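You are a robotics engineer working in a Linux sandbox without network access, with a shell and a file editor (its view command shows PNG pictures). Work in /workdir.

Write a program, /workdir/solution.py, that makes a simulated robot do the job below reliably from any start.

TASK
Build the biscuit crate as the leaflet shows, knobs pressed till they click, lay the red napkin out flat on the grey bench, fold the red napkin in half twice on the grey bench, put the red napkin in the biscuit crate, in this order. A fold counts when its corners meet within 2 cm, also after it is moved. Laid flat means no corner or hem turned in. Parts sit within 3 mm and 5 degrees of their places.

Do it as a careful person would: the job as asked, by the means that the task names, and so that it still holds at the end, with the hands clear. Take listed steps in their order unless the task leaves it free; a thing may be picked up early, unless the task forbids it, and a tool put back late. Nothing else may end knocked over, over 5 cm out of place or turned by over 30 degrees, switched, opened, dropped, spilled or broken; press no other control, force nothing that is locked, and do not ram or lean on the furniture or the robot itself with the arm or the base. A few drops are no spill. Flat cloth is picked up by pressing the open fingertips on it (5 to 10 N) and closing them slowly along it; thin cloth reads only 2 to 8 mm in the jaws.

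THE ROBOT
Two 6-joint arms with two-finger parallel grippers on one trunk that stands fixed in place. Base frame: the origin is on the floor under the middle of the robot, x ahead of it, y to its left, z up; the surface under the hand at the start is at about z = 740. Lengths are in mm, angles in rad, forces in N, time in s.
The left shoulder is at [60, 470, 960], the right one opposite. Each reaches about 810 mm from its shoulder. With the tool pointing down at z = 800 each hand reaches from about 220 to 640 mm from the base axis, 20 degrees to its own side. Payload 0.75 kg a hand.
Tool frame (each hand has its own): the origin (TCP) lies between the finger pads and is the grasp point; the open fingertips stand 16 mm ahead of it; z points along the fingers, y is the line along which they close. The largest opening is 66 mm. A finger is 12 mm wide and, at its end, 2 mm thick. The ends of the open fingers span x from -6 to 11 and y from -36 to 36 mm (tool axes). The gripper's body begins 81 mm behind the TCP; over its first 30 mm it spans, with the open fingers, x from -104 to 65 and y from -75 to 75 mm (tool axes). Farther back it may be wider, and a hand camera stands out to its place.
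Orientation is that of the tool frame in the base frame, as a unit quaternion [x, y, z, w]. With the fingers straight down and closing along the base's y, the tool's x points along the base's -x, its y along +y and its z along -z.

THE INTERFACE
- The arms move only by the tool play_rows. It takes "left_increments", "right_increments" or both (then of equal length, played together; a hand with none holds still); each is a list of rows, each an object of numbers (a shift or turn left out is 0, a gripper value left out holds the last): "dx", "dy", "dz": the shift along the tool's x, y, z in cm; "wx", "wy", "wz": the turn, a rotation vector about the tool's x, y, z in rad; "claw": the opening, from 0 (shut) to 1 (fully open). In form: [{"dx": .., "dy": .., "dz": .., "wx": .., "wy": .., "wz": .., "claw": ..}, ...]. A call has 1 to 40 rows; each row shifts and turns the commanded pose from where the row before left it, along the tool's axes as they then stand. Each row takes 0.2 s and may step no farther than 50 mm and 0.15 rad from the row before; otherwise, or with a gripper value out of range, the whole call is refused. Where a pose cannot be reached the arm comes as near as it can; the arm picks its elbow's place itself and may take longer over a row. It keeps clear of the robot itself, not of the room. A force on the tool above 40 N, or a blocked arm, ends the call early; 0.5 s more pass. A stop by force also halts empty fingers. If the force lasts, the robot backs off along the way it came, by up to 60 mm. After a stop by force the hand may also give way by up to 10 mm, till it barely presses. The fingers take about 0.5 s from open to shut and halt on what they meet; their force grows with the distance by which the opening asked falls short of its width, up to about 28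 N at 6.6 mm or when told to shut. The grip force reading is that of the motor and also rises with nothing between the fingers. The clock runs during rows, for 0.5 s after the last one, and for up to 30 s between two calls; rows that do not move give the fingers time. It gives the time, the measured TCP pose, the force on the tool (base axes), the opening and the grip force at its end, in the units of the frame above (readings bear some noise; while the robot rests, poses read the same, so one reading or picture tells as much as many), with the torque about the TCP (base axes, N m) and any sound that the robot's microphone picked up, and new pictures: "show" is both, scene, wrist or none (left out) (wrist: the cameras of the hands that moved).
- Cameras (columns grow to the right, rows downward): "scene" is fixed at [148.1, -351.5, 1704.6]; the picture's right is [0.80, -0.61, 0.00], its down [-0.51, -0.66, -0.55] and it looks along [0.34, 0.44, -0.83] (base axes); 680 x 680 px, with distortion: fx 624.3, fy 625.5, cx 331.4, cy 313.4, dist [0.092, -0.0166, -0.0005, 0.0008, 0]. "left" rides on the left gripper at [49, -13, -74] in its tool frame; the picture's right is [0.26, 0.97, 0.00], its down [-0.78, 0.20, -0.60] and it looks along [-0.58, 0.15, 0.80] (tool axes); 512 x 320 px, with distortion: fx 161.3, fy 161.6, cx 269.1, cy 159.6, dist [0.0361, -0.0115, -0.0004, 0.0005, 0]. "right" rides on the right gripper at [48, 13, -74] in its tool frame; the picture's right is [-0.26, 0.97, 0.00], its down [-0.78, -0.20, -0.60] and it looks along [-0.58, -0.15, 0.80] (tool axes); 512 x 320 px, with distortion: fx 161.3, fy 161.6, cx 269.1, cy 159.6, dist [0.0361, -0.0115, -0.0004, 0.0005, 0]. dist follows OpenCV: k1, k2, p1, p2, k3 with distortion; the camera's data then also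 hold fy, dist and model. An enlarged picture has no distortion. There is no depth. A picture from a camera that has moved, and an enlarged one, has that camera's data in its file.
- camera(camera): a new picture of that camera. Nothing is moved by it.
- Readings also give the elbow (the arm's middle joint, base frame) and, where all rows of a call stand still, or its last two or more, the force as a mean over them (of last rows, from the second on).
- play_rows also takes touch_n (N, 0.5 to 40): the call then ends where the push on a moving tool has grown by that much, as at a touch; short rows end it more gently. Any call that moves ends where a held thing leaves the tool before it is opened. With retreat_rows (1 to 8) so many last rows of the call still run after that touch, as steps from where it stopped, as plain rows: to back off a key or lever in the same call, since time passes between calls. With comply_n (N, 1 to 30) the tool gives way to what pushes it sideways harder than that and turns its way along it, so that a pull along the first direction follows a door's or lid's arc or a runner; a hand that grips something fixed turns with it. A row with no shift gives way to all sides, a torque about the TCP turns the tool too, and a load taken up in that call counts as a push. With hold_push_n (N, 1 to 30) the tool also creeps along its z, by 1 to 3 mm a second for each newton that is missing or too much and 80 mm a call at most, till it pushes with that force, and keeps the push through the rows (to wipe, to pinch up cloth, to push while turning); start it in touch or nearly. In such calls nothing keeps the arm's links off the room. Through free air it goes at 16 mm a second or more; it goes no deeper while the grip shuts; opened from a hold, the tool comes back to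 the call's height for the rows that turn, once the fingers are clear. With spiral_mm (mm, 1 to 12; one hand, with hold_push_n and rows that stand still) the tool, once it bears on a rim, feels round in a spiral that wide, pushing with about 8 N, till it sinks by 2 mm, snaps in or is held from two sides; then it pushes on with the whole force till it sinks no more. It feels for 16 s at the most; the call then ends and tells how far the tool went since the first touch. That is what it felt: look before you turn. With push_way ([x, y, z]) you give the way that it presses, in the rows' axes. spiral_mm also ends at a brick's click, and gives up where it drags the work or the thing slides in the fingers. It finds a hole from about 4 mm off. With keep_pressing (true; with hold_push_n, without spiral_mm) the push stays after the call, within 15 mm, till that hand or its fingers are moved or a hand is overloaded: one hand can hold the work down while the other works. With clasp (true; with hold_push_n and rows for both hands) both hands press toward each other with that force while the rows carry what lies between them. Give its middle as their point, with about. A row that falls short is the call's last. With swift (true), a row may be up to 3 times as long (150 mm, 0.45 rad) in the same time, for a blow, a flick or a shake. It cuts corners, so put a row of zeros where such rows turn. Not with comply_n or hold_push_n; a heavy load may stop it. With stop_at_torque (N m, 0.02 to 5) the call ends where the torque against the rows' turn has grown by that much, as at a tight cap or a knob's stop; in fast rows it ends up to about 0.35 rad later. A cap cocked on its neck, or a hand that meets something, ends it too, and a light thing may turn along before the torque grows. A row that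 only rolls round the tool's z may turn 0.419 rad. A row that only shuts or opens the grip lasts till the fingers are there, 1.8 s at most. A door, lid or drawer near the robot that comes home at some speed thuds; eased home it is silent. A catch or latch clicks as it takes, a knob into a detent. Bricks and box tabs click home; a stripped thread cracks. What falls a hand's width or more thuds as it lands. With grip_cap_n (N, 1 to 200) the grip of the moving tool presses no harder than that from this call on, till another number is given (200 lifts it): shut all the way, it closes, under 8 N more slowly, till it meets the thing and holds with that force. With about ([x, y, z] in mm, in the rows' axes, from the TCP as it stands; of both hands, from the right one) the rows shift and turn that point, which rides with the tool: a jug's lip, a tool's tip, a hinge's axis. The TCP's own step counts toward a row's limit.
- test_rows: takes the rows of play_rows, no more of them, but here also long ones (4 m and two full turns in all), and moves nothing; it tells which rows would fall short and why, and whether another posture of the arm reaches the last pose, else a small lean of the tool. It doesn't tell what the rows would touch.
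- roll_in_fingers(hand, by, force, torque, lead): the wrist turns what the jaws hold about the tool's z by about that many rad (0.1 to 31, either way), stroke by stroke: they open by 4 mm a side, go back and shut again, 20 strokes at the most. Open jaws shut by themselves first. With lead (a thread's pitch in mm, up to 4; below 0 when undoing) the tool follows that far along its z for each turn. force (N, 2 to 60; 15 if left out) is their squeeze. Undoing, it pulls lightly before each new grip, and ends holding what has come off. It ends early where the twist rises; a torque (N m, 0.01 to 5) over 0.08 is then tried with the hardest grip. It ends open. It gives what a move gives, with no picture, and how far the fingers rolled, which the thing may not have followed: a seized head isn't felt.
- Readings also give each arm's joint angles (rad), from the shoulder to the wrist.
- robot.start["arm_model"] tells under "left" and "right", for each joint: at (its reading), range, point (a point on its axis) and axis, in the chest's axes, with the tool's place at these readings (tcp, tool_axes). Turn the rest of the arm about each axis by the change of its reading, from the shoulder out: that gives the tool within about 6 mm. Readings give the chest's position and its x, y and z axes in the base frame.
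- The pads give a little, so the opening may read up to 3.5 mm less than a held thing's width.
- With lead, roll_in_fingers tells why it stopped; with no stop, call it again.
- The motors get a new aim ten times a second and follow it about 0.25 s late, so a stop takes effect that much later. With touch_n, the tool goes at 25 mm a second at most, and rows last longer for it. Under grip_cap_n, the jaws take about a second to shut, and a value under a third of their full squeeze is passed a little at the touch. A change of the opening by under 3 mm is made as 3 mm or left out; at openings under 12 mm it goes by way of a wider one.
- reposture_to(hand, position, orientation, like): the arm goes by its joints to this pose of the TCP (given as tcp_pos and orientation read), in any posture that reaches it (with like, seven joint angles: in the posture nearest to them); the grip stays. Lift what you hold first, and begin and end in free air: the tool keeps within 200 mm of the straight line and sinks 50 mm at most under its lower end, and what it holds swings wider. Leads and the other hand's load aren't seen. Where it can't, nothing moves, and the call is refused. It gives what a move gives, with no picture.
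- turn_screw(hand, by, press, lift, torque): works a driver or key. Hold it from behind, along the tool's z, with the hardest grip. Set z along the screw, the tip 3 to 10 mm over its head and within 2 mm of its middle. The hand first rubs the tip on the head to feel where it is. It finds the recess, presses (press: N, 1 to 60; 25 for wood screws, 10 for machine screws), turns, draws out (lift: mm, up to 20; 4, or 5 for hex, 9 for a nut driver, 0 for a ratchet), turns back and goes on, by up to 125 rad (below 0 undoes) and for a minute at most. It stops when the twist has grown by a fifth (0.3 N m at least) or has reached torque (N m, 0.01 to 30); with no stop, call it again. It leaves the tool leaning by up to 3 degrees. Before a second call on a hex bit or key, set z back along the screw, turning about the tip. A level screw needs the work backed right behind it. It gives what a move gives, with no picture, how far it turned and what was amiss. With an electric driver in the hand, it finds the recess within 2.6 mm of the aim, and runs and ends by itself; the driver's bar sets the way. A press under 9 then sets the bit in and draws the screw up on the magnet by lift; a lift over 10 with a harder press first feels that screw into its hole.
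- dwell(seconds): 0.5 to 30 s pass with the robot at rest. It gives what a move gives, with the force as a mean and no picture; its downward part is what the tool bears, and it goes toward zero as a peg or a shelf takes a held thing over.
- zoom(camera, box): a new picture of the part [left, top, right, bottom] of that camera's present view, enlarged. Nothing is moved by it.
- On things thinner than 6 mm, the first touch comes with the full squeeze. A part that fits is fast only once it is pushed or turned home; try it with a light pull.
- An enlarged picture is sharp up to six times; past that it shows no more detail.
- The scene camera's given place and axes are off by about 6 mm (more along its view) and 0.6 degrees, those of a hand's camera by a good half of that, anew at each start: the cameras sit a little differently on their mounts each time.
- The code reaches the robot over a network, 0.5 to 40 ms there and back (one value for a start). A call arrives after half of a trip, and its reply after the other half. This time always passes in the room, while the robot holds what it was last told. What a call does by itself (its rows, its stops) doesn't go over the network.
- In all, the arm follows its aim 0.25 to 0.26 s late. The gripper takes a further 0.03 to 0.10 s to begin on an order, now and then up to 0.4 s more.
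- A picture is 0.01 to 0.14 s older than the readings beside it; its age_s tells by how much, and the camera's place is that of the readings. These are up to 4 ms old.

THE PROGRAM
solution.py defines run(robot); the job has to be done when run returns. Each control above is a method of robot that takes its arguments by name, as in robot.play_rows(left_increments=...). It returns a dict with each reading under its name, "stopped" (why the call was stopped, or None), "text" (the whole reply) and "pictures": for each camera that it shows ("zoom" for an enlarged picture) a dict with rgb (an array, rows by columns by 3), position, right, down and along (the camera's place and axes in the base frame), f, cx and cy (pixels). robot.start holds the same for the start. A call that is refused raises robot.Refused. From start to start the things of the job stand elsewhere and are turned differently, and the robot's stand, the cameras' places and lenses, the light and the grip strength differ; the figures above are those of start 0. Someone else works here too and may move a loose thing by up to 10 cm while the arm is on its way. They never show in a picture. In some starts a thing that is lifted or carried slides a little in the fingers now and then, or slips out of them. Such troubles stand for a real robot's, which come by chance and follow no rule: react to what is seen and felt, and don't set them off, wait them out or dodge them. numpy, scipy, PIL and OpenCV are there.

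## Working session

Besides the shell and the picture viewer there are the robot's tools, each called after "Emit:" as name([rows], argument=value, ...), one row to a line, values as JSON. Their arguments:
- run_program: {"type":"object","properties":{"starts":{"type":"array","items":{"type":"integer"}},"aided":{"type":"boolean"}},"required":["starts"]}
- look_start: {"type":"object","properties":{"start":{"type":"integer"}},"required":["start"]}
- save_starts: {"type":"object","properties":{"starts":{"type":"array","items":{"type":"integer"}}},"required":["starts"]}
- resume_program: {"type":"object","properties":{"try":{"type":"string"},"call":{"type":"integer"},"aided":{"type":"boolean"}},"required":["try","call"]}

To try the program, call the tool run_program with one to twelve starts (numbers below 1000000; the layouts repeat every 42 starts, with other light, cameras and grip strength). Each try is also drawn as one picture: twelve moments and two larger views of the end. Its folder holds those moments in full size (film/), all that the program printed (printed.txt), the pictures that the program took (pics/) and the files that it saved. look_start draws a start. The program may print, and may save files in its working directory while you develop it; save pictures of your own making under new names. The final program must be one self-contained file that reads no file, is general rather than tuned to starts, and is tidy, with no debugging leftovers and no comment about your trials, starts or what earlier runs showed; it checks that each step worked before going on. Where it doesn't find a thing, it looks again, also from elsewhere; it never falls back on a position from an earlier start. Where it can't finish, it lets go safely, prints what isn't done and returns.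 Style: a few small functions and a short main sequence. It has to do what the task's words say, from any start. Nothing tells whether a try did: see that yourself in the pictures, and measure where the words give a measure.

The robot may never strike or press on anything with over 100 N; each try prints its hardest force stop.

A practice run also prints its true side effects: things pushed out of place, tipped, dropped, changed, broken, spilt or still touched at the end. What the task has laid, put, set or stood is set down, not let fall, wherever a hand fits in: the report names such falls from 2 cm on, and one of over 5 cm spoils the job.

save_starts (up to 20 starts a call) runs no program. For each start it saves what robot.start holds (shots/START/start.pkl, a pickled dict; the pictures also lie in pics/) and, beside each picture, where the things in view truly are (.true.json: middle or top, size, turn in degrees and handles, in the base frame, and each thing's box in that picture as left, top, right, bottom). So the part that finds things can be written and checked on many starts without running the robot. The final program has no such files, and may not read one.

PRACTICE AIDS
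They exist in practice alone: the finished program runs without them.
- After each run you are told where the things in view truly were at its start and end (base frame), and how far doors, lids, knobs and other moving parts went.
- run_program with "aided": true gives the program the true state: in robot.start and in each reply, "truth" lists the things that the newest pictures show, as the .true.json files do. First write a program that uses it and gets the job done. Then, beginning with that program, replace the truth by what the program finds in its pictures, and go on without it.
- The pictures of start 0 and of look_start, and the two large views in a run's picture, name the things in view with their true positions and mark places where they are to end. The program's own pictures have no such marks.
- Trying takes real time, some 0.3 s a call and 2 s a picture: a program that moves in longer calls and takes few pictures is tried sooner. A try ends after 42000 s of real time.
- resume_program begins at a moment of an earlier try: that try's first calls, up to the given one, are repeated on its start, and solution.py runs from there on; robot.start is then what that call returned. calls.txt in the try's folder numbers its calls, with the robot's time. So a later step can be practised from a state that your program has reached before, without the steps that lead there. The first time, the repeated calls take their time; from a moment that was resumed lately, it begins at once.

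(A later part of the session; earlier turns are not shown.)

```bash
cd /workdir; cat lib/j_crate.py lib/k_knobs.py
```

```text
# ---------------------------------------------------------------- sides and rails

CRATE_AT = frame([398, 72, BENCH], turn(Z, -3))      # where the left arm reaches all of the crate
CARRY = BENCH + 165                                  # with the tool this high, what it carries clears the crate


def strain(q):
    """How awkward a posture is: near a joint's end, with the elbow stretched, or with the wrist straight."""
    room = np.minimum(q - LIMITS[:, 0], LIMITS[:, 1] - q)
    return 10 * np.maximum(0.25 - room, 0).sum() + 3 * max(1.0 - q[2], 0) + 6 * max(0.5 - abs(q[4]), 0) + 0.5 * (q[4] < 0) + 0.1 * abs(q[5])


def column(arm, T, top):
    """The strain of going straight down to T from the height top, and the posture up there."""
    start = arm.posture(T)
    postures = None if start is None else arm.postures(line(T, shifted(T, (top - T[2, 3]) * Z), step=45), start)
    return (np.inf, None) if postures is None else (max(map(strain, [start] + postures)), postures[-1])


def swing_over(arm, T, top):
    cost, q = column(arm, T, top)
    if q is None:
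        raise Failed(f"the {arm.side} arm cannot reach {T[:3, 3].round()}")
    arm.swing(shifted(T, (top - T[2, 3]) * Z), q)


def grip_height(part):
    return 35.0 if part.shape is RAIL else part.shape.corners[:, 2].max() - 9


def wall_holds(part):
    """The ways to hold a side or a rail in its middle, leaning along it, each with a cost."""
    return [((lean / 18) ** 2, frame(grip_height(part) * Z, turn(Y, lean) @ pointing_down(flip)) @ frame(-3 * X))
            for flip in (0, 180) for lean in range(-40, 41, 5)]


def cheapest(arm, ways):
    """Of ways (cost, tool pose at the start, at the end, ...), the one that is easiest for the arm."""
    def effort(way):
        (a, first), (b, last) = (column(arm, T, max(CARRY, T[2, 3] + 50)) for T in way[1:3])
        return way[0] + a + b + (0.3 * np.abs(first - last).max() if np.isfinite(a + b) else 0)
    cost, best = min(((effort(way), way) for way in ways), key=lambda pair: pair[0])
    log('plan', cost, best[0])
    if not np.isfinite(cost):
        raise Failed(f"a part of the crate is out of the {arm.side} arm's reach")
    return best


def watch_from(cell, bearing):
    """Turns a hand's camera on the crate: the left one from the left, else the right one."""
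    cell.watcher = cell.left if bearing > 0 else cell.right
    poses = [aimed(cell.watcher, cell.base.T[:3, 3] + 40 * Z, distance, bearing, elevation) for distance, elevation in ((400, 36), (450, 55), (560, 40))]
    cell.watcher.swing(next((T for T in poses if cell.watcher.posture(T) is not None), poses[0]))


def find_crate(cell):
    """Checks that the crate is where it was, and looks for it if it is not."""
    base, arm = cell.base, cell.watcher
    for attempt in range(4):
        before = base.expect(base.T, (8, 8, 0), (0, 0, 3)).T
        cell.fit(cell.views([base.corners], cell.arms if attempt > 1 else [arm], scene=attempt > 0), [base], (12,) + NEAR)
        log('crate', attempt, base.share, deg(gap(before, base.T))[[0, 1, 5]])
        if base.share > 0.3:
            return cell.place_crate(base.T)
        cell.place_crate(before)
        picture, eye = (arm.camera.shoot(), arm.eye(arm.joints)) if attempt == 1 else (cell.scene.shoot(), cell.scene_eye)
        search(picture, eye, [base, *cell.built], 140, range(-45, 45, 3))
    raise Failed("the crate is not to be seen")


def crate_holds(cell):
    """Where the crate, as far as it is built, can be held to draw it along."""
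    if not cell.built:
        return [(0, frame([-PITCH, y, 45], pointing_down(yaw))) for y in (-PITCH, PITCH) for yaw in (0, 90, -90)]
    tops = {tuple(place[:2, 3]): (part, place) for part, place in cell.built.items() if part.shape is not KNOB}
    return [(cost, place @ hold) for part, place in tops.values() for cost, hold in wall_holds(part)]


def move_crate(cell, arm, goal, within):
    """Draws the crate over the bench while the other hand watches, going past the goal by as much as it lags."""
    base, bearing = cell.base, -110 if arm is cell.left else 100
    arrived = lambda: np.all(np.abs(gap(base.T, goal)[[0, 1, 5]]) < [within, within, within / 90])
    park(arm)
    watch_from(cell, bearing)
    find_crate(cell)
    for _ in range(5):
        log('move', deg(gap(base.T, goal))[[0, 1, 5]])
        if arrived():
            return
        hold = cheapest(arm, [(cost, base.T @ hold, goal @ hold, hold) for cost, hold in crate_holds(cell)])[3]
        swing_over(arm, base.T @ hold, CARRY + 15)
        arm.move(shifted(base.T @ hold, 60 * Z), width=46, rest=1)
        before = base.T
        find_crate(cell)
        if np.linalg.norm(gap(before, base.T)[:3]) < 8:
            arm.move(base.T @ hold, step=8, rest=1)
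            arm.grip(0, 4)
            rep(arm, 'post')
            for _ in range(4):
                if arrived() or arm.width < 3:
                    break
                start, step = arm.goal @ inv(hold), gap(base.T, goal) * [1, 1, 0, 0, 0, 1]
                arm.play([T @ hold for T in line(start, nudged(start, step), step=np.clip(np.linalg.norm(step) / 30, 5, 10))])
                cell.place_crate(frame((arm.pose @ inv(hold))[:3, 3] * [1, 1, 0] + BENCH * Z, goal[:3, :3]))
                if np.linalg.norm(step) > 150:
                    watch_from(cell, bearing)
                find_crate(cell)
                log('  dragged', deg(gap(base.T, goal))[[0, 1, 5]], arm.force)
            arm.relax()
            arm.grip(46)
        arm.rise(CARRY + 15)
        find_crate(cell)
    raise Failed("the crate does not come to where it is needed")


def take_part(cell, part, hold, opening):
    """Lifts a side or a rail off the board. Gives the tool's pose on it."""
    arm = cell.left
    swing_over(arm, part.T @ hold, CARRY)
    arm.move(shifted(part.T @ hold, 55 * Z), width=opening, rest=1)
    arm.settle()
    part.expect(part.T, (3, 3, 0), (0.2, 0, 1))
    views = cell.views([part.corners], [arm], scene=False)
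    cell.fit(views, [part])
    draw('take', views, [part], cell.things)
    log('take', part.share, deg(gap(part.prior, part.T)))
    arm.move(shifted(part.T @ hold, 35 * Z), part.T @ hold, step=8, rest=1)
    arm.grip(0, 4)
    rep(arm, 'shut')
    hold = inv(part.T) @ arm.pose
    hold[1, 3] = 0
    arm.move(shifted(arm.goal, 25 * Z), step=6)
    arm.rise(CARRY + 25)
    rep(arm, 'lifted')
    return hold


def watch_part(cell, part, hold):
    """Looks at the part in the left hand and at the crate. Gives the tool's pose on the part."""
    arm, base = cell.left, cell.base
    arm.read(cell.robot.dwell(seconds=0.5))
    if arm.width < 2.5:
        raise Failed("a part has slipped out of the fingers")
    part.expect(arm.pose @ inv(hold), (4, 1, 4), (0.7, 3, 0.7))
    base.expect(base.T, (3, 3, 0), (0, 0, 1))
    ends = [apply(part.T, block([x - 25, x + 25], [-20, 20], [-50, 40])) for x in (-105, 105)]
    views = cell.views(ends + [np.vstack([part.corners, base.corners])], [cell.right], scene=False)
    cell.fit(views, [part, base])
    cell.place_crate(base.T)
    draw('watch', views, [part, base], cell.things)
    log('  watch', part.share, base.share, 'part', deg(gap(part.prior, part.T)), 'base', deg(gap(base.prior, base.T))[[0, 1, 5]], 'err', gap(arm.goal, arm.pose)[:3], 'F', arm.force)
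    return inv(part.T) @ arm.pose


def misfit(part, seat):
    """How far each end of a side or a rail is from its place, in the place's axes."""
    ends = np.array([-PITCH * X, PITCH * X])
    return apply(inv(seat) @ part.T, ends) - ends


def wiggle(arm, radius, twist):
    T = arm.goal
    circles = [np.r_[radius * min(1, a / 540) * level(a), 0, 0, twist * np.sin(np.radians(0.6 * a))] for a in range(0, 1080, 45)]
    arm.play([nudged(T, step) for step in circles] + [T, T], lead=False)


def fit_part(cell, part, place, bearing):
    """Takes a side or a rail from the board and lowers it into its place (given in the base's frame)."""
    arm = cell.left
    opening, entry = (28, PEG_TOP - POST_TOP) if part.shape is RAIL else (20, POST_TOP - FLOOR)
    places = (place, place @ frame(R=turn(Z, 180)))
    hold, place = cheapest(arm, [(cost, part.T @ hold, cell.base.T @ p @ hold, hold, p) for cost, hold in wall_holds(part) for p in places])[3:]
    hold = take_part(cell, part, hold, opening)
    watch_from(cell, bearing)
    over = lambda up: shifted(cell.base.T @ place @ hold, up * Z)
    highest = lambda: misfit(part, cell.base.T @ place)[:, 2].max()
    swing_over(arm, over(0), max(CARRY, over(PEG_TOP - place[2, 3] + 35)[2, 3]))
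    for attempt in range(5):
        for up, step in ((PEG_TOP - place[2, 3] + 14, 8), (entry + 6, 4)):
            arm.move(over(arm.goal[2, 3] - over(0)[2, 3] - 5), over(up), step=step, rest=1)
            arm.settle()
            hold = watch_part(cell, part, hold)
            log('   misfit', up, misfit(part, cell.base.T @ place).ravel())
        arm.move(over(entry + 4), over(entry - 10), step=2, rest=2)
        hold = watch_part(cell, part, hold)
        log('   misfit in', misfit(part, cell.base.T @ place).ravel())
        if highest() > entry - 4.5:
            wiggle(arm, 2.5, 0.01)
            hold = watch_part(cell, part, hold)
            log('   misfit wiggled', misfit(part, cell.base.T @ place).ravel())
        if highest() <= entry - 4.5:
            arm.move(over(entry - 13), over(-4), step=4, rest=2)
            hold = watch_part(cell, part, hold)
            log('   misfit down', misfit(part, cell.base.T @ place).ravel())
            if highest() < 2.5:
                break
        arm.rise(over(PEG_TOP - place[2, 3] + 35)[2, 3], step=6)
    else:
        raise Failed("a side or a rail does not go into its place")
    arm.relax(1)
    arm.grip(opening + 4)
    arm.rise(CARRY)
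    cell.built[part] = place
    cell.place_crate(cell.base.T)


def build_walls(cell, parts):
    green, cream, red, other_green, rail, other_rail = parts
    for part, x, y in ((cream, 1, 0), (red, -1, 0), (green, 0, 1), (other_green, 0, -1), (rail, 0, 1), (other_rail, 0, -1)):
        log('== part', part.shape.colour, x, y)
        place = frame([x * PITCH, y * PITCH, POST_TOP if part.shape is RAIL else FLOOR], turn(Z, 90 * x))
        fit_part(cell, part, place, -70 if x < 0 else -110)


# ---------------------------------------------------------------- knobs

PEG_OUT = PEG_TOP - POST_TOP - 8         # how far a peg stands out of its rail


def hand_points(opening):
    """Points all over the hand, in tool axes."""
    points = [block(*[np.linspace(a, b, (b - a) // 9 + 2) for a, b in box]) for box in HAND_BOXES]
    for z in np.r_[17:-10:-3, -10:-70:-8]:
        back, front, thick = (np.interp(z, [-45, -25, 0, 17], v) for v in ([-28, -20, -9, -1.5], [30, 24, 15, 9], [27, 22, 10, 2]))
        ys = opening / 2 + np.linspace(0, thick, 4)
        points.append(block(np.linspace(back, front, 6), np.r_[ys, -ys], [z]))
    return np.vstack(points)


def relief(things):
    """A function that tells how far points stay above the bench and the things on it."""
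    heights = np.full((1800, 1200), BENCH, np.float32)
    for points in sorted((apply(t.T, v) for t in things for v in t.shape.vertices), key=lambda p: p[:, 2].max()):
        cv2.fillConvexPoly(heights, cv2.convexHull((points[:, :2] + [0, 900]).round().astype(np.int32)), points[:, 2].max())
    heights = cv2.dilate(heights, np.ones((3, 3)))
    return lambda p: (p[:, 2] - heights[(p[:, 1] + 900).astype(int), p[:, 0].astype(int).clip(0)]).min()


def knob_at(head, tilt, toward):
    """The pose of a knob with its head at a point, tipped by tilt toward a heading."""
    return frame(head, turn(Z, toward) @ turn(Y, tilt)) @ frame(-BULB)


def match_knob(views, place, cell=0.7, half=48):
    """Rough poses of a knob near a place, the likeliest first: its outline is tried in all attitudes on the red in each picture."""
    span, patches = (np.arange(-half, half) + 0.5) * cell, []
    for picture, eye in views:
        sight = unit(place - eye.T[:3, 3])
        axes = np.array([unit(np.cross(sight, X)), unit(np.cross(sight, np.cross(sight, X)))])
        at = picture.project(place + span[None, :, None] * axes[0] + span[:, None, None] * axes[1], eye.T) - 0.5
        sign = 2 * picture.likeness("red") - 1 + 0.5 * picture.likeness("robot")
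        patches.append((axes, cv2.remap(sign, at.astype(np.float32), None, cv2.INTER_LINEAR)))
    trials, rows = [], np.vstack([axes for axes, _ in patches] + [0.15 * Z])
    for tilt, toward in [(0, 0)] + list(itertools.product((82, 102, 125, 163), range(0, 360, 12))):
        T, score, offsets = knob_at(np.zeros(3), tilt, toward), 0, []
        for axes, sign in patches:
            outline = np.zeros((60, 60), np.float32)
            for vertices in KNOB.vertices:
                cv2.fillConvexPoly(outline, cv2.convexHull(((apply(T, vertices) @ axes.T / cell + 29.5) * 8).astype(np.int32)), 1, shift=3)
            _, top, _, corner = cv2.minMaxLoc(cv2.matchTemplate(sign, outline, cv2.TM_CCORR))
            score, offsets = score + top, offsets + list((np.array(corner) + 30 - half) * cell)
        trials.append((score, shifted(T, place + np.linalg.lstsq(rows, offsets + [0], rcond=None)[0])))
    poses = []
    for _, T in sorted(trials, key=lambda trial: -trial[0]):
        if all(T[:3, 2] @ other[:3, 2] < 0.85 for other in poses):
            poses.append(T)
    return poses[:4]


def red_spots(cell, picture, eye):
    """The places of the small red patches on the bench that belong to nothing known."""
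    known = [thing for thing in cell.built if thing.shape.colour in ("red", "cream")]
    taken = paint(known, lambda p: picture.project(p, eye), eye, tuple(picture.size)) >= 0
    mask = (picture.likeness("red") > 0.5) & ~ndimage.binary_dilation(taken, iterations=4)
    _, _, stats, middles = cv2.connectedComponentsWithStats(mask.astype(np.uint8))
    places = picture.on_level(middles[1:], eye, BENCH + 16)
    areas = stats[1:, 4] * (apply(inv(eye), places)[:, 2] / picture.f) ** 2
    return [(area, p) for p, area in zip(places, areas) if 90 < area < 1500 and 225 < p[0] < 640 and -70 < p[1] < cell.left.wall + 20]


def spot_knobs(cell, station):
    """Places where loose knobs may lie, the likeliest first, as the left hand and the scene camera see them."""
    arm = cell.left
    offset, bearing, elevation = (([-100, 30, 0], 175, 68), ([-100, -150, 0], 130, 70), ([20, -20, 0], 150, 75))[station % 3]
    target = apply(cell.rack.T, offset)
    arm.swing(aimed(arm, target, 320, bearing, elevation))
    arm.grip(OPENING, 1)
    spots = [spot for picture, eye in cell.views([target + block([-200, 300], [-400, 300], [0])], [arm]) for spot in red_spots(cell, picture, eye.T)]
    places = []
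    for _, place in sorted(spots, key=lambda spot: abs(np.log(spot[0] / 480))):
        if all(np.linalg.norm(place - other) > 20 for other in places):
            places.append(place)
    log('spots', np.array(places)[:, :2].ravel() if places else None)
    return places


def measure_knob(cell, place):
    """The knob at a place, seen from two sides; None if there is none."""
    arm, views, bearings = cell.left, [], []
    for turned, elevation in ((55, 62), (-55, 62), (0, 60), (110, 66), (-110, 66), (0, 85), (180, 70)):
        bearing = heading(arm.shoulder - place) + turned
        T = aimed(arm, place, 230, bearing, elevation, -0.4 * turned)
        if len(views) < 2 and arm.posture(T) is not None:
            arm.swing(T)
            arm.grip(OPENING, 1)
            views += cell.views([place + block([-26, 26], [-26, 26], [0])], [arm], scene=False)
    knobs = []
    for T in match_knob(views, place):
        knobs.append(Guess(T, KNOB, 3, (10, 10, 0)))
        cell.fit([(picture, Guess(eye.T, None, 1, 0.15)) for picture, eye in views], knobs[-1:], CLOSE)
    knob = max(knobs, key=lambda k: k.share)
    draw('knob', views, [knob], cell.things)
    log('knob', place, [round(k.share, 2) for k in knobs], apply(knob.T, 14 * Z), 'tilt', np.degrees(np.arccos(knob.T[2, 2])), heading(knob.T[:, 2]))
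    return knob if knob.share > 0.35 else None


def knob_hold(lean, flip, depth, spin=0):
    return frame(BULB, turn(Z, spin) @ turn(Y, lean) @ pointing_down(flip)) @ frame([-3, 0, -depth])


def knob_holds(arm, T, things, rise=0.0):
    """For each way to hold a knob, the easiest tool pose at which the hand has it at T, and its cost."""
    T = knob_at(apply(T, BULB), np.degrees(np.arccos(np.clip(T[2, 2], -1, 1))), heading(T[:, 2]))
    hand, room_over, best = hand_points(30), relief(things), {}
    for *way, spin in itertools.product(range(0, 180, 6), (0, 180), (10.5, 13), range(0, 360, 10)):
        pose = T @ knob_hold(*way, spin)
        slant = np.degrees(np.arccos(np.clip(-pose[2, 2], -1, 1)))
        if slant < 68 and abs(pose[2, 1]) < 0.52 and (room := room_over(apply(pose, hand)) + rise) > -2.5:
            cost = (slant / 35) ** 2 + 6 * pose[2, 1] ** 2 + np.exp(1 - 0.5 * room) * 0.5 + 0.4 * (way[2] > 11)
            least = best.get(tuple(way), (np.inf,))[0]
            if cost < least and (cost := cost + column(arm, pose, CARRY)[0]) < least:
                best[tuple(way)] = cost, pose
    return best


def plan_knob(cell, takes, seats):
    """The easiest move of a knob to any of the seats: cost, tool pose to take it, tool pose on it, and its pose at the end."""
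    plans = [(np.inf, None, None, None)]
    for ends in (knob_holds(cell.left, seat, cell.things + [Guess(cell.rack.T, BOARD)]) for seat in seats):
        plans += [(cost + ends[way][0], pose, knob_hold(*way), ends[way][1] @ inv(knob_hold(*way)))
                  for way, (cost, pose) in takes.items() if way in ends]
    return min(plans, key=lambda plan: plan[0])


def knob_takes(cell, knob, places):
    """The ways to take a knob from where it lies. The bench is taken to be as high as the knob's underside."""
    things = cell.things + [Guess(cell.rack.T, BOARD)]
    rise = np.clip(-relief(things)(knob.corners[np.argsort(knob.corners[:, 2])[:1]]), -2, 4)
    others = [Guess(knob_at(p, 0, 0), KNOB) for p in places if np.linalg.norm((p - apply(knob.T, 14 * Z))[:2]) > 20]
    log('rise', rise)
    return knob_holds(cell.left, knob.T, things + others, rise)


def take_knob(cell, knob, pose):
    """Picks a knob up with the tool at this pose. False if it was not there, or did not stay in the fingers."""
    arm = cell.left
    swing_over(arm, pose, CARRY)
    arm.move(shifted(pose, 32 * Z), width=31, step=15, rest=1)
    arm.settle()
    views = cell.views([knob.corners], [arm], scene=False)
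    head = apply(knob.expect(knob.T, 3, (6, 6, 0)).T, BULB)
    cell.fit(views, [knob], (5,) + CLOSE)
    draw('pick', views, [knob], cell.things)
    log('pick', knob.share, apply(knob.T, BULB) - head, deg(gap(knob.prior, knob.T))[3:], 'tool', pose[:3, 2], pose[:3, 0])
    pose = shifted(pose, apply(knob.T, BULB) - head)
    if knob.share > 0.4 and arm.move(shifted(pose, 20 * Z), pose, step=5, rest=2):
        rep(arm, 'at')
        arm.grip(0, 6)
        rep(arm, 'shut')
        arm.move(shifted(arm.goal, 20 * Z), step=6)
    arm.rise(CARRY)
    return 15 < arm.width < 26


def watch_knob(cell, knob, seat):
    """Fits the knob to what both hands see of it over its peg."""
    rail = min((t for t in cell.built if t.shape is RAIL), key=lambda t: np.linalg.norm(t.T[:3, 3] - seat[:3, 3]))
    anchors = [Guess(cell.base.T, BASE), Guess(rail.T, RAIL, (0.3, 0.3, 0.2), 0.1)]
    views = cell.views([np.vstack([knob.corners, seat[:3, 3] + block([-14, 14], [-14, 14], [-12])])], cell.arms, scene=False, trust=2)
    fit(views, [knob.expect(knob.T, 2.5, (7, 7, 0))] + anchors, [t for t in cell.built if t is not rail], (5,) + CLOSE)
    draw('peg', views, [knob] + anchors, [t for t in cell.built if t is not rail])
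    arm = cell.left
    log('  peg', knob.share, [round(a.share, 2) for a in anchors], 'moved', deg(gap(knob.prior, knob.T)), 'off', knob.T[:3, 3] - seat[:3, 3], 'axis', np.degrees(knob.T[:2, 2]), 'err', gap(arm.goal, arm.pose)[:3], 'F', arm.force)


def set_on_peg(cell, knob, hold, seat):
    """Lowers the knob in the left hand on to its peg and lets go. False if it does not go on."""
    arm = cell.left

    def look():
        knob.T = arm.pose @ inv(hold)
        watch_knob(cell, knob, seat)
        return inv(knob.T) @ arm.pose

    over = lambda up: shifted(seat @ hold, up * Z)
    is_on = lambda: knob.T[2, 3] - seat[2, 3] < PEG_OUT - 4 and np.linalg.norm((knob.T - seat)[:2, 3]) < 2.5
    swing_over(arm, over(0), CARRY)
    for attempt in range(5):
        for up, step in ((PEG_OUT + 14, 8), (PEG_OUT + 5, 3)):
            arm.move(over(arm.goal[2, 3] - over(0)[2, 3] - 3), over(up), step=step, rest=1)
            arm.settle()
            hold = look()
            if arm.width < 12 or knob.share < 0.3:
                return False
        arm.move(over(PEG_OUT + 3), over(1), step=1.5, rest=2)
        look()
        if not is_on():
            wiggle(arm, 3, 0)
            look()
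        if is_on():
            arm.relax(1)
            arm.grip(31)
            arm.rise(CARRY, step=15)
            return True
        arm.rise(over(PEG_OUT + 35)[2, 3], step=6)
    return False


def press_ways(cell, knob):
    """The ways to set the tips of the nearly shut fingers on top of a knob: cost, arm and tool pose."""
    hand, room_over = hand_points(4), relief([thing for thing in cell.things if thing is not knob])
    for lean, flip, spin in itertools.product(range(0, 41, 4), (0, 180), range(0, 360, 15)):
        R = turn(Z, spin) @ turn(Y, lean) @ pointing_down(flip)
        pose = frame(apply(knob.T, 28 * Z), R) @ frame([np.clip(25 * R[2, 0], -4.5, 4.5) - 3.75, 0, -TIP - 1])
        if room_over(apply(pose, hand)) > 8:
            for arm in cell.arms:
                yield (lean / 10) ** 2 + column(arm, pose, CARRY)[0] + 1.5 * (arm is cell.right), arm, pose


def press_knob(cell, knob):
    """Presses a knob that sits on its peg, harder and harder. True if it clicked."""
    cost, arm, pose = min(press_ways(cell, knob), key=lambda way: way[0])
    log('press plan', cost, arm.side, pose[:3, 2], pose[:3, 1])
    clicks = arm.clicks
    if arm is cell.right:
        park(cell.left)
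    swing_over(arm, pose, CARRY)
    arm.move(shifted(pose, 25 * Z), width=40, step=12, rest=1)
    arm.settle()
    seen = Guess(knob.T, KNOB, (3, 3, 0.5), 0)
    views = cell.views([knob.corners], [arm], scene=False)
    fit(views, [seen], [t for t in cell.things if t is not knob], (5,) + CLOSE)
    draw('press', views, [seen], [t for t in cell.things if t is not knob])
    log('  press look', seen.share, gap(knob.T, seen.T)[:3])
    if seen.share > 0.3:
        pose = shifted(pose, gap(knob.T, seen.T)[:3])
        arm.move(shifted(pose, 12 * Z), width=4, step=5, rest=3)
        arm.settle()
        arm.move(shifted(pose, -2 * Z), step=3, rest=1)
        for force in (6, 10, 14, 18, 21, 24):
            ran = arm.lean_on(-force * Z)
            log('  lean', force, 'off', gap(pose, arm.pose)[:3], 'F', arm.force, 'w', arm.width)
            if not ran or arm.clicks > clicks or arm.pose[2, 3] < pose[2, 3] - 9:
                break
        arm.lean_on(0 * Z)
    arm.rise(CARRY, step=12)
    if arm is cell.right:
        watch_from(cell, -110)
    return arm.clicks > clicks


def lay_knob(cell, pose):
    """Sets the knob in the left hand down, with the tool at about this pose."""
    arm = cell.left
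    swing_over(arm, pose, CARRY)
    arm.move(shifted(pose, 25 * Z), step=15)
    arm.move(shifted(pose, -3 * Z), step=4, rest=2)
    arm.play([arm.goal] * 6, np.linspace(22, 34, 6))
    arm.rise(CARRY, step=15)


def fit_knobs(cell):
    """Sets a knob on each peg and presses it home. Gives the number of knobs that did not click."""
    pegs = [frame([x, y, POST_TOP + 8]) for x in (-PITCH, PITCH) for y in (-PITCH, PITCH)]
    pegs = [peg for peg in pegs if not any(np.allclose(peg, place) for place in cell.built.values())]
    watch_from(cell, -110)
    rest, tried, loose = cell.rack.T @ knob_at([-85, 17.5, 22], 82, 180), [], 0
    for _ in range(24):
        if not pegs:
            return loose
        log('== knob', len(pegs))
        places = spot_knobs(cell, len(tried))
        place = min(places, key=lambda p: sum(np.linalg.norm(p - other) < 20 for other in tried), default=None)
        knob = None if place is None else measure_knob(cell, place)
        if knob is None:
            tried.append(np.zeros(3) if place is None else place)
            continue
        find_crate(cell)
        takes = knob_takes(cell, knob, places)
        cost, pose, hold, seat = plan_knob(cell, takes, [cell.base.T @ peg for peg in pegs])
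        log('plan', cost)
        if cost > 8:
            cost, pose, hold, seat = plan_knob(cell, takes, [rest])
            log('plan rest', cost)
            if pose is not None and take_knob(cell, knob, pose):
                lay_knob(cell, seat @ hold)
            else:
                tried.append(place)
        elif take_knob(cell, knob, pose):
            log('seat', seat[:3, 3], 'tool', (seat @ hold)[:3, 2], (seat @ hold)[:3, 0])
            clicks = cell.left.clicks
            if not set_on_peg(cell, knob, hold, seat):
                cell.left.rise(CARRY)
                lay_knob(cell, pose)
                continue
            cell.built[knob] = pegs.pop(int(np.argmin([np.linalg.norm(apply(cell.base.T, peg[:3, 3]) - seat[:3, 3]) for peg in pegs])))
            cell.things.append(knob)
            cell.place_crate(cell.base.T)
            if not (cell.left.clicks > clicks or any(press_knob(cell, knob) for attempt in range(3))):
                log('NO CLICK')
                loose += 1
        else:
            tried.append(place)
    raise Failed("not all knobs are on")
```

```bash
cd /workdir; cat lib/a_geom.py lib/c_eye.py lib/d_shape.py lib/f_parts.py lib/i_find.py lib/h_cell.py
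```

```text
import contextlib
import itertools

import cv2
import numpy as np
from scipy import ndimage
from scipy.linalg import block_diag
from scipy.optimize import least_squares
from scipy.spatial import ConvexHull
from scipy.spatial.transform import Rotation

BENCH = 740.0          # height of the bench top
TIP = 16.0             # the fingertips stand this far ahead of the TCP
OPENING = 66.0
X, Y, Z = np.eye(3)


class Failed(Exception):
    """A step did not work."""


# ---------------------------------------------------------------- geometry

def unit(v):
    v = np.asarray(v, float)
    return v / (np.linalg.norm(v, axis=-1, keepdims=True) + 1e-12)


def rotation(vector):
    return cv2.Rodrigues(np.asarray(vector, float))[0]


def turn(axis, degrees):
    return rotation(unit(axis) * np.radians(degrees))


def frame(p=(0, 0, 0), R=None):
    T = np.eye(4)
    T[:3, 3] = p
    if R is not None:
        T[:3, :3] = R
    return T


def inv(T):
    return frame(-T[:3, :3].T @ T[:3, 3], T[:3, :3].T)


def apply(T, points):
    return np.asarray(points, float) @ T[:3, :3].T + T[:3, 3]


def shifted(T, by):
    return frame(T[:3, 3] + by, T[:3, :3])


def nudged(T, step):
    """T shifted by step[:3] and turned about its own origin by step[3:], both in base axes."""
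    return frame(T[:3, 3] + step[:3], rotation(step[3:]) @ T[:3, :3])


def gap(A, B):
    """The step with which nudged() takes A to B."""
    return np.r_[B[:3, 3] - A[:3, 3], Rotation.from_matrix(B[:3, :3] @ A[:3, :3].T).as_rotvec()]


def heading(v):
    return float(np.degrees(np.arctan2(v[1], v[0])))


def wrap(degrees, period=360.0):
    return (degrees + period / 2) % period - period / 2


def level(degrees):
    return turn(Z, degrees)[:, 0]


def pointing_down(yaw=0.0, lean=0.0, toward=0.0):
    """Tool axes with the fingers down, turned by yaw, then leaning so that they point toward a heading."""
    return turn(np.cross(level(toward), Z), lean) @ turn(Z, yaw) @ np.diag([-1.0, 1.0, -1.0])


# ---------------------------------------------------------------- cameras

def ramp(values, low, high):
    return np.clip((values - low) / (high - low), 0, 1)


class Picture:
    """A picture and the pose of its camera (eye: x to the right, y down, z along the view)."""

    def __init__(self, data, white=(1.0, 1.0, 1.0)):
        self.rgb = np.asarray(data["rgb"])
        self.white = white #D
        self.f, self.centre = float(data["f"]), np.array([data["cx"], data["cy"]], float)
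        axes = np.column_stack([data["right"], data["down"], data["along"]])
        self.eye = frame(data["position"], Rotation.from_matrix(axes).as_matrix())
        self.size = np.array(self.rgb.shape[1::-1])
        self.smooth = cv2.GaussianBlur(self.rgb.astype(np.float32), (0, 0), 0.8)
        logs = np.log(self.smooth / np.float32(white) + 4)
        self.redness, self.warmth = logs[..., 0] - logs[..., 1], logs[..., 0] - logs[..., 2]
        self.known = {}

    def likeness(self, colour):
        """For each pixel, from 0 to 1, how much it looks like a part of this colour."""
        if colour not in self.known:
            red, warm, light = self.redness, self.warmth, self.smooth.max(2)
            self.known[colour] = {
                "red": lambda: ramp(red, 0.35, 0.6) * ramp(warm - red, 0.35, 0.2),
                "pink": lambda: ramp(red, 0.06, 0.14) * ramp(warm - red, 0.3, 0.2),
                "green": lambda: ramp(-red, 0.12, 0.3),
                "wood": lambda: ramp(warm, 0.12, 0.28) * ramp(red, 0.45, 0.33) * ramp(red, -0.05, 0.0),
                "cream": lambda: ramp(warm, 0.04, 0.12) * ramp(warm, 0.5, 0.32) * ramp(red, 0.17, 0.09) * ramp(red, -0.1, -0.04),
                "brown": lambda: ramp(red, 0.17, 0.28) * ramp(red, 0.75, 0.6) * ramp(warm - red, 0.03, 0.1),
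                "robot": lambda: ramp(light, 70, 45) * ramp(np.abs(warm) + np.abs(red), 0.3, 0.15),
            }[colour]().astype(np.float32)
        return self.known[colour]

    def project(self, points, eye):
        local = apply(inv(eye), points)
        return self.centre + self.f * local[..., :2] / np.maximum(local[..., 2:], 1.0)

    def rays(self, pixels, eye):
        flat = (np.asarray(pixels, float) - self.centre) / self.f
        return unit(np.concatenate([flat, np.ones_like(flat[..., :1])], -1)) @ eye[:3, :3].T

    def on_level(self, pixels, eye, height):
        """Where the rays through the pixels meet a level plane."""
        rays = self.rays(pixels, eye)
        return eye[:3, 3] + rays * ((height - eye[2, 3]) / np.minimum(rays[..., 2:], -1e-3))

    def bench_colour(self):
        """The colour cast: the commonest hue on the grey bench."""
        grid = np.mgrid[:self.size[0]:4, :self.size[1]:4].reshape(2, -1).T
        colours = self.smooth[grid[:, 1], grid[:, 0]]
        on_bench = np.all(np.abs(self.on_level(grid, self.eye, BENCH)[:, :2] - [620, 50]) < [360, 520], axis=1)
        casts = (colours / (colours[:, 1:2] + 1))[on_bench & (colours.min(1) > 60) & (colours.max(1) < 250)]
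        alike = np.abs(casts[::7, None] - casts).max(2) < 0.04
        return np.median(casts[alike[alike.sum(1).argmax()]], axis=0)


class Camera:
    """One of the three cameras; it takes enlarged pictures, which have no distortion."""

    def __init__(self, robot, name):
        data = robot.start["pictures"][name]
        self.robot, self.name, self.dist = robot, name, data.get("dist", [0, 0])
        self.first = Picture(data)
        self.white = self.first.bench_colour()

    def shoot(self, box=None):
        box = (0, 0, *self.first.size) if box is None else box
        return Picture(self.robot.zoom(camera=self.name, box=[int(v) for v in box])["pictures"]["zoom"], self.white)

    def box_round(self, points, eye, margin=0.15):
        """The box in the camera's view, of the view's own shape, that holds the points."""
        local, size = apply(inv(eye), points), self.first.size
        flat = local[:, :2] / np.maximum(local[:, 2:], 1.0)
        r2 = np.minimum((flat ** 2).sum(1, keepdims=True), 4)
        pixels = self.first.centre + self.first.f * flat * (1 + self.dist[0] * r2 + self.dist[1] * r2 ** 2)
        pixels = np.clip(pixels, 0, size)
        half = np.clip((np.ptp(pixels, axis=0) / size).max() * (1 + 2 * margin), 1 / 6.5, 1) * size / 2
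        middle = np.clip((pixels.min(0) + pixels.max(0)) / 2, half, size - half)
        return np.r_[middle - half, middle + half].round()


# ---------------------------------------------------------------- shapes

def block(xs, ys, zs):
    return np.array([[x, y, z] for x in xs for y in ys for z in zs], float)


def lathe(profile, at=(0, 0), sides=32):
    a = np.arange(sides) * 2 * np.pi / sides
    return np.array([[at[0] + r * np.cos(t), at[1] + r * np.sin(t), z] for r, z in profile for t in a])


def slab(outline, ys):
    return np.array([[x, y, z] for x, z in outline for y in ys], float)


class Shape:
    """A rigid thing of one colour, made of convex solids, with sample points on its edges."""

    def __init__(self, colour, solids, holes=(), spacing=1.5):
        self.colour, self.corners = colour, np.vstack(solids)
        hulls = [ConvexHull(s) for s in solids]
        self.solids = [h.equations[np.unique(h.equations.round(4), axis=0, return_index=True)[1]] for h in hulls]
        self.vertices = [h.points[h.vertices] for h in hulls]
        self.balls = [(s.mean(0), np.linalg.norm(s - s.mean(0), axis=1).max()) for s in solids]
        samples = np.vstack([self.edge_samples(h, spacing) for h in hulls])
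        points, faces = samples[:, :3], samples[:, 6:].reshape(-1, 2, 3)
        bare = (self.distance(points + 0.2 * faces[:, 0]) > 0.02) & (self.distance(points + 0.2 * faces[:, 1]) > 0.02)
        samples = np.vstack([samples[bare]] + [self.rim_samples(*hole) for hole in holes])
        self.points, self.along, self.faces = samples[:, :3], samples[:, 3:6], samples[:, 6:].reshape(-1, 2, 3)
        self.rim = np.arange(len(samples)) >= bare.sum()
        self.sharp = (self.faces[:, 0] * self.faces[:, 1]).sum(1) < 0.75

    @staticmethod
    def edge_samples(hull, spacing):
        rows = []
        for i, (corners, neighbours) in enumerate(zip(hull.simplices, hull.neighbors)):
            for k, j in enumerate(neighbours):
                n, m = hull.equations[i, :3], hull.equations[j, :3]
                if j > i and n @ m < 0.9999:
                    a, b = hull.points[np.delete(corners, k)]
                    count = max(1, int(np.linalg.norm(b - a) / spacing))
                    rows += [np.r_[a + (b - a) * (s + 0.5) / count, unit(b - a), n, m] for s in range(count)]
        return np.array(rows)

    @staticmethod
    def rim_samples(centre, radius):
        return np.array([np.r_[centre + radius * level(a), level(a + 90), Z, Z] for a in range(0, 360, 15)])

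    def distance(self, points):
        """About how far each point lies outside the shape."""
        return np.min([(points @ p[:, :3].T + p[:, 3]).max(1) for p in self.solids], axis=0)

    def crossed(self, starts, ways, shrink=0.12):
        """Which of the segments from starts to starts + ways pass through the shape."""
        hit = np.zeros(len(starts), bool)
        lengths = (ways ** 2).sum(1)
        for planes, (centre, radius) in zip(self.solids, self.balls):
            nearest = np.clip(((centre - starts) * ways).sum(1) / lengths, 0, 1)
            i = np.flatnonzero(~hit & (((starts + nearest[:, None] * ways - centre) ** 2).sum(1) < radius ** 2))
            rate = ways[i] @ planes[:, :3].T + 1e-9
            t = -(starts[i] @ planes[:, :3].T + planes[:, 3] + shrink) / rate
            hit[i] = np.where(rate < 0, t, 0).max(1, initial=0) < np.where(rate > 0, t, 1).min(1, initial=1)
        return hit


# ---------------------------------------------------------------- the parts of the crate

FLOOR, POST_TOP, PEG_TOP, PITCH = 8.0, 58.6, 77.6, 115.0     # heights over the bench; grooves and pegs lie at +-PITCH


def base_shape():
    plate = np.vstack([block([-125.5, 125.5], [-125.5, 125.5], [0, FLOOR]), block([-126, 126], [-126, 126], [0.5, 7.5])])
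    ribs = [slab([(a, FLOOR), (b, FLOOR), (a, POST_TOP - 4), (b, POST_TOP - 4), (a + 1.5, POST_TOP), (b - 1.5, POST_TOP)],
                 [104, 110]) for a, b in ((104, 111.6), (118.4, 126))]
    post = [block([110, 126], [110, 126], [FLOOR, POST_TOP]), *ribs, *(rib[:, [1, 0, 2]] for rib in ribs),
            lathe([(3.9, POST_TOP), (3.9, PEG_TOP - 3), (2.8, PEG_TOP)], (PITCH, PITCH))]
    return Shape("wood", [plate] + [solid @ turn(Z, 90 * k).T for k in range(4) for solid in post])


def side_shape(colour):
    arch = slab([(90 * np.cos(a), 50 + 22 * np.sin(a)) for a in np.linspace(0, np.pi, 25)], [-3, 3])
    return Shape(colour, [block([-109, 109], [-3, 3], [0, 50])] + [arch] * (colour == "cream"))


def rail_shape():
    leg = [(46.8, 8), (37.3, 8), (37.3, 32)] + [(35.5 + 11.3 * np.cos(a), 30.7 + 11.3 * np.sin(a)) for a in np.linspace(0, np.pi / 2, 5)]
    solids = [block([-126, 126], [-11, 11], [0, 8]), block([-37.5, 37.5], [-6, 6], [32, 42])]
    return Shape("brown", solids + [slab([(s * x, z) for x, z in leg], [-6, 6]) for s in (1, -1)],
                 holes=[(np.array([s * PITCH, 0, 8]), 4.35) for s in (1, -1)])


BASE, RAIL = base_shape(), rail_shape()
RED, CREAM, GREEN = map(side_shape, ("red", "cream", "green"))
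KNOB = Shape("red", [lathe([(8.8, 0), (8.8, 10.7)]), lathe([(8.8, 10.7), (11, 15.4), (11, 20), (7.8, 26), (3, 28)])])
BULB = np.array([0, 0, 17.7])            # the middle of a knob's head
RACK = Shape("grey", [block([-121, 121], [-68, 68], [0, 11.5])])
BOARD = Shape("grey", [block([-185, 135], [-75, 150], [-8, 0]), block([-100, 100], [75, 150], [0, 12])]
              + [lathe([(3, 0), (3, 8)], (-165, 37.5 + y), 8) for y in (-80, -27, 27, 80)], spacing=50)


# ---------------------------------------------------------------- finding the parts

KIT = ((GREEN, -90, 8), (CREAM, -55, 8), (RED, -20, 8), (GREEN, 15, 8), (RAIL, 53, 20), (RAIL, 96, 20))   # as they stand on their board


def survey(cell):
    """Finds the base and the board of parts, and with them the scene camera's true place."""
    clear_view(cell, (450, 90))
    picture = cell.scene.shoot()
    base = Guess(frame([450, 100, BENCH]), BASE)
    parts = [Guess(frame([475, 400 + y, BENCH + z]), shape) for shape, y, z in KIT]
    rack = Guess(parts[1].T @ frame(17.5 * Y), RACK)
    scores = search(picture, picture.eye, [base], 250, range(-45, 45, 3)), search(picture, picture.eye, parts + [rack], 220, range(-30, 31, 3))
    cell.things = [base, *parts, rack]
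    views = cell.views([base.corners, np.vstack([p.corners for p in parts])], trust=25)
    for reaches in (NEAR, CLOSE):
        base.expect(base.T, (8, 8, 0), (0, 0, 3))
        for part in parts:
            part.expect(part.T, (8, 8, 0), (0.2, 0, 2))
        cell.fit(views, [base, *parts], reaches)
    rack.T = parts[1].T @ frame(17.5 * Y)
    cell.scene_eye = views[0][1].T
    draw('survey', views, cell.things[:-1], cell.things)
    log('survey', *scores, [round(t.share, 2) for t in cell.things], deg(gap(views[0][1].prior, views[0][1].T)))
    cell.base, cell.rack = base, rack
    cell.left.wall = max(cell.left.wall, parts[-1].T[1, 3] + 100)
    park(cell.right)
    return parts


# ---------------------------------------------------------------- looking

CLOSE = (3, 1.5, 0.8, 0.6)               # how far (mm) the rounds of a fit look for an edge
NEAR = (8, 5) + CLOSE
FAR = (30, 20, 12) + NEAR
PATIENCE = 7000.0                        # seconds after which nothing is begun anew


class Cell:
    """The robot, and what is known of the things on the bench."""

    def __init__(self, robot):
        self.robot = robot
        self.arms = self.left, self.right = Arm(robot, "left"), Arm(robot, "right")
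        self.scene = Camera(robot, "scene")
        self.scene_eye = self.scene.first.eye
        self.things, self.base, self.rack = [], None, None
        self.watcher = self.right        # the arm whose camera is on the crate
        self.chance = np.random.default_rng(0)     # varies the way of a renewed attempt
        self.missed = []                 # places where the napkin has just not been got hold of
        self.built = {}                  # the parts on the base, each with its place in the base's frame

    def has_time(self):
        return max(arm.clock for arm in self.arms) < PATIENCE

    def place_crate(self, T):
        self.base.T = T
        for part, place in self.built.items():
            part.T = T @ place

    def views(self, regions, arms=(), scene=True, trust=1.0):
        """Enlarged pictures of each region (a set of points), each with a Guess of its camera."""
        views = []
        if scene:
            eye = Guess(self.scene_eye, None, 0.3 * trust, 0.02 * trust)
            views += [(self.scene.shoot(self.scene.box_round(points, eye.T)), eye) for points in regions]
        for arm in arms:
            pictures = [arm.camera.shoot(arm.camera.box_round(points, arm.eye(arm.joints))) for points in regions]
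            eye = Guess(arm.eye(arm.joints_of(pictures[len(pictures) // 2])), None, trust, 0.15 * trust)
            views += [(picture, eye) for picture in pictures]
        return views

    def fit(self, views, things, reaches=NEAR):
        fit(views, things, [t for t in self.things if t not in things], reaches)


def aimed(arm, target, distance, bearing, elevation, roll=0.0, off=25.0):
    """The tool pose from which the hand's camera sees the target clear of the fingers."""
    sight = -(np.cos(np.radians(elevation)) * level(bearing) + np.sin(np.radians(elevation)) * Z)
    right = unit(np.cross(Z, sight))
    axes = np.column_stack([right, np.cross(sight, right), sight]) @ turn(Z, roll) @ turn(X, -off)
    return frame(target - distance * sight, axes) @ inv(arm.mount)


def park(*arms):
    for arm in arms:
        T = frame([250, 470 if arm.side == "left" else -450, 1020], pointing_down())
        if not np.allclose(arm.goal, T):
            arm.swing(T)


def clear_view(cell, middle):
    """Takes the hands to where they hide least of a place from the scene camera."""
    arm, eye = cell.right, cell.scene_eye[:3, 3]
    sights = unit(np.r_[middle[:2], BENCH] + block(*[np.linspace(-210, 210, 11)] * 2, [0]) - eye)

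    def hidden(T):
        body = arm.bones(arm.posture(T)).reshape(-1, 3) - eye
        return np.mean(np.linalg.norm(np.cross(sights[:, None], body), axis=-1).min(1) < 65)

    park(*cell.arms)
    rest = min(arm.goal, frame([230, -620, 950], pointing_down(-40)), frame([760, -450, 930], pointing_down(0, 50)), key=hidden)
    if rest is not arm.goal:
        arm.swing(rest)


def calibrate(cell, arm, base):
    """Finds the errors of an arm's readings by looking at the crate's base from several sides."""
    side = 1 if arm.side == "left" else -1
    for distance, turned, elevation, roll in ((300, 0, 55, 0), (260, 35, 65, 50), (300, -30, 45, -40), (240, 20, 80, -50),
                                              (360, 30, 40, 10), (260, -15, 60, 60), (330, 0, 70, 0)):
        target = base.T[:3, 3] + 30 * Z
        T = aimed(arm, target, distance, heading(arm.shoulder - target) + side * turned, elevation, side * roll)
        if arm.posture(T) is None:
            continue
        arm.swing(T)
        arm.grip(OPENING, 1)
        base.expect(base.T)
        picture = arm.camera.shoot()
        eye = Guess(arm.eye(arm.joints_of(picture)), None, 10, 4)
        cell.fit([(picture, eye)], [base], (30,) + FAR)
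        pictures = [arm.camera.shoot(arm.camera.box_round(apply(base.T, block(xs, ys, [0, 80])), eye.T, 0))
                    for xs in ((-140, -40), (40, 140)) for ys in ((-140, -40), (40, 140))]
        cell.fit([(picture, eye) for picture in pictures], [base], CLOSE)
        log('cal', arm.side, base.matched, base.seen, gap(eye.prior, eye.T)[:3], np.degrees(gap(eye.prior, eye.T)[3:]))
        if base.share > 0.45:
            arm.learn(arm.joints_of(pictures[2]), eye)
    log('errors', np.degrees(arm.errors[:6]), arm.errors[6:12])
```

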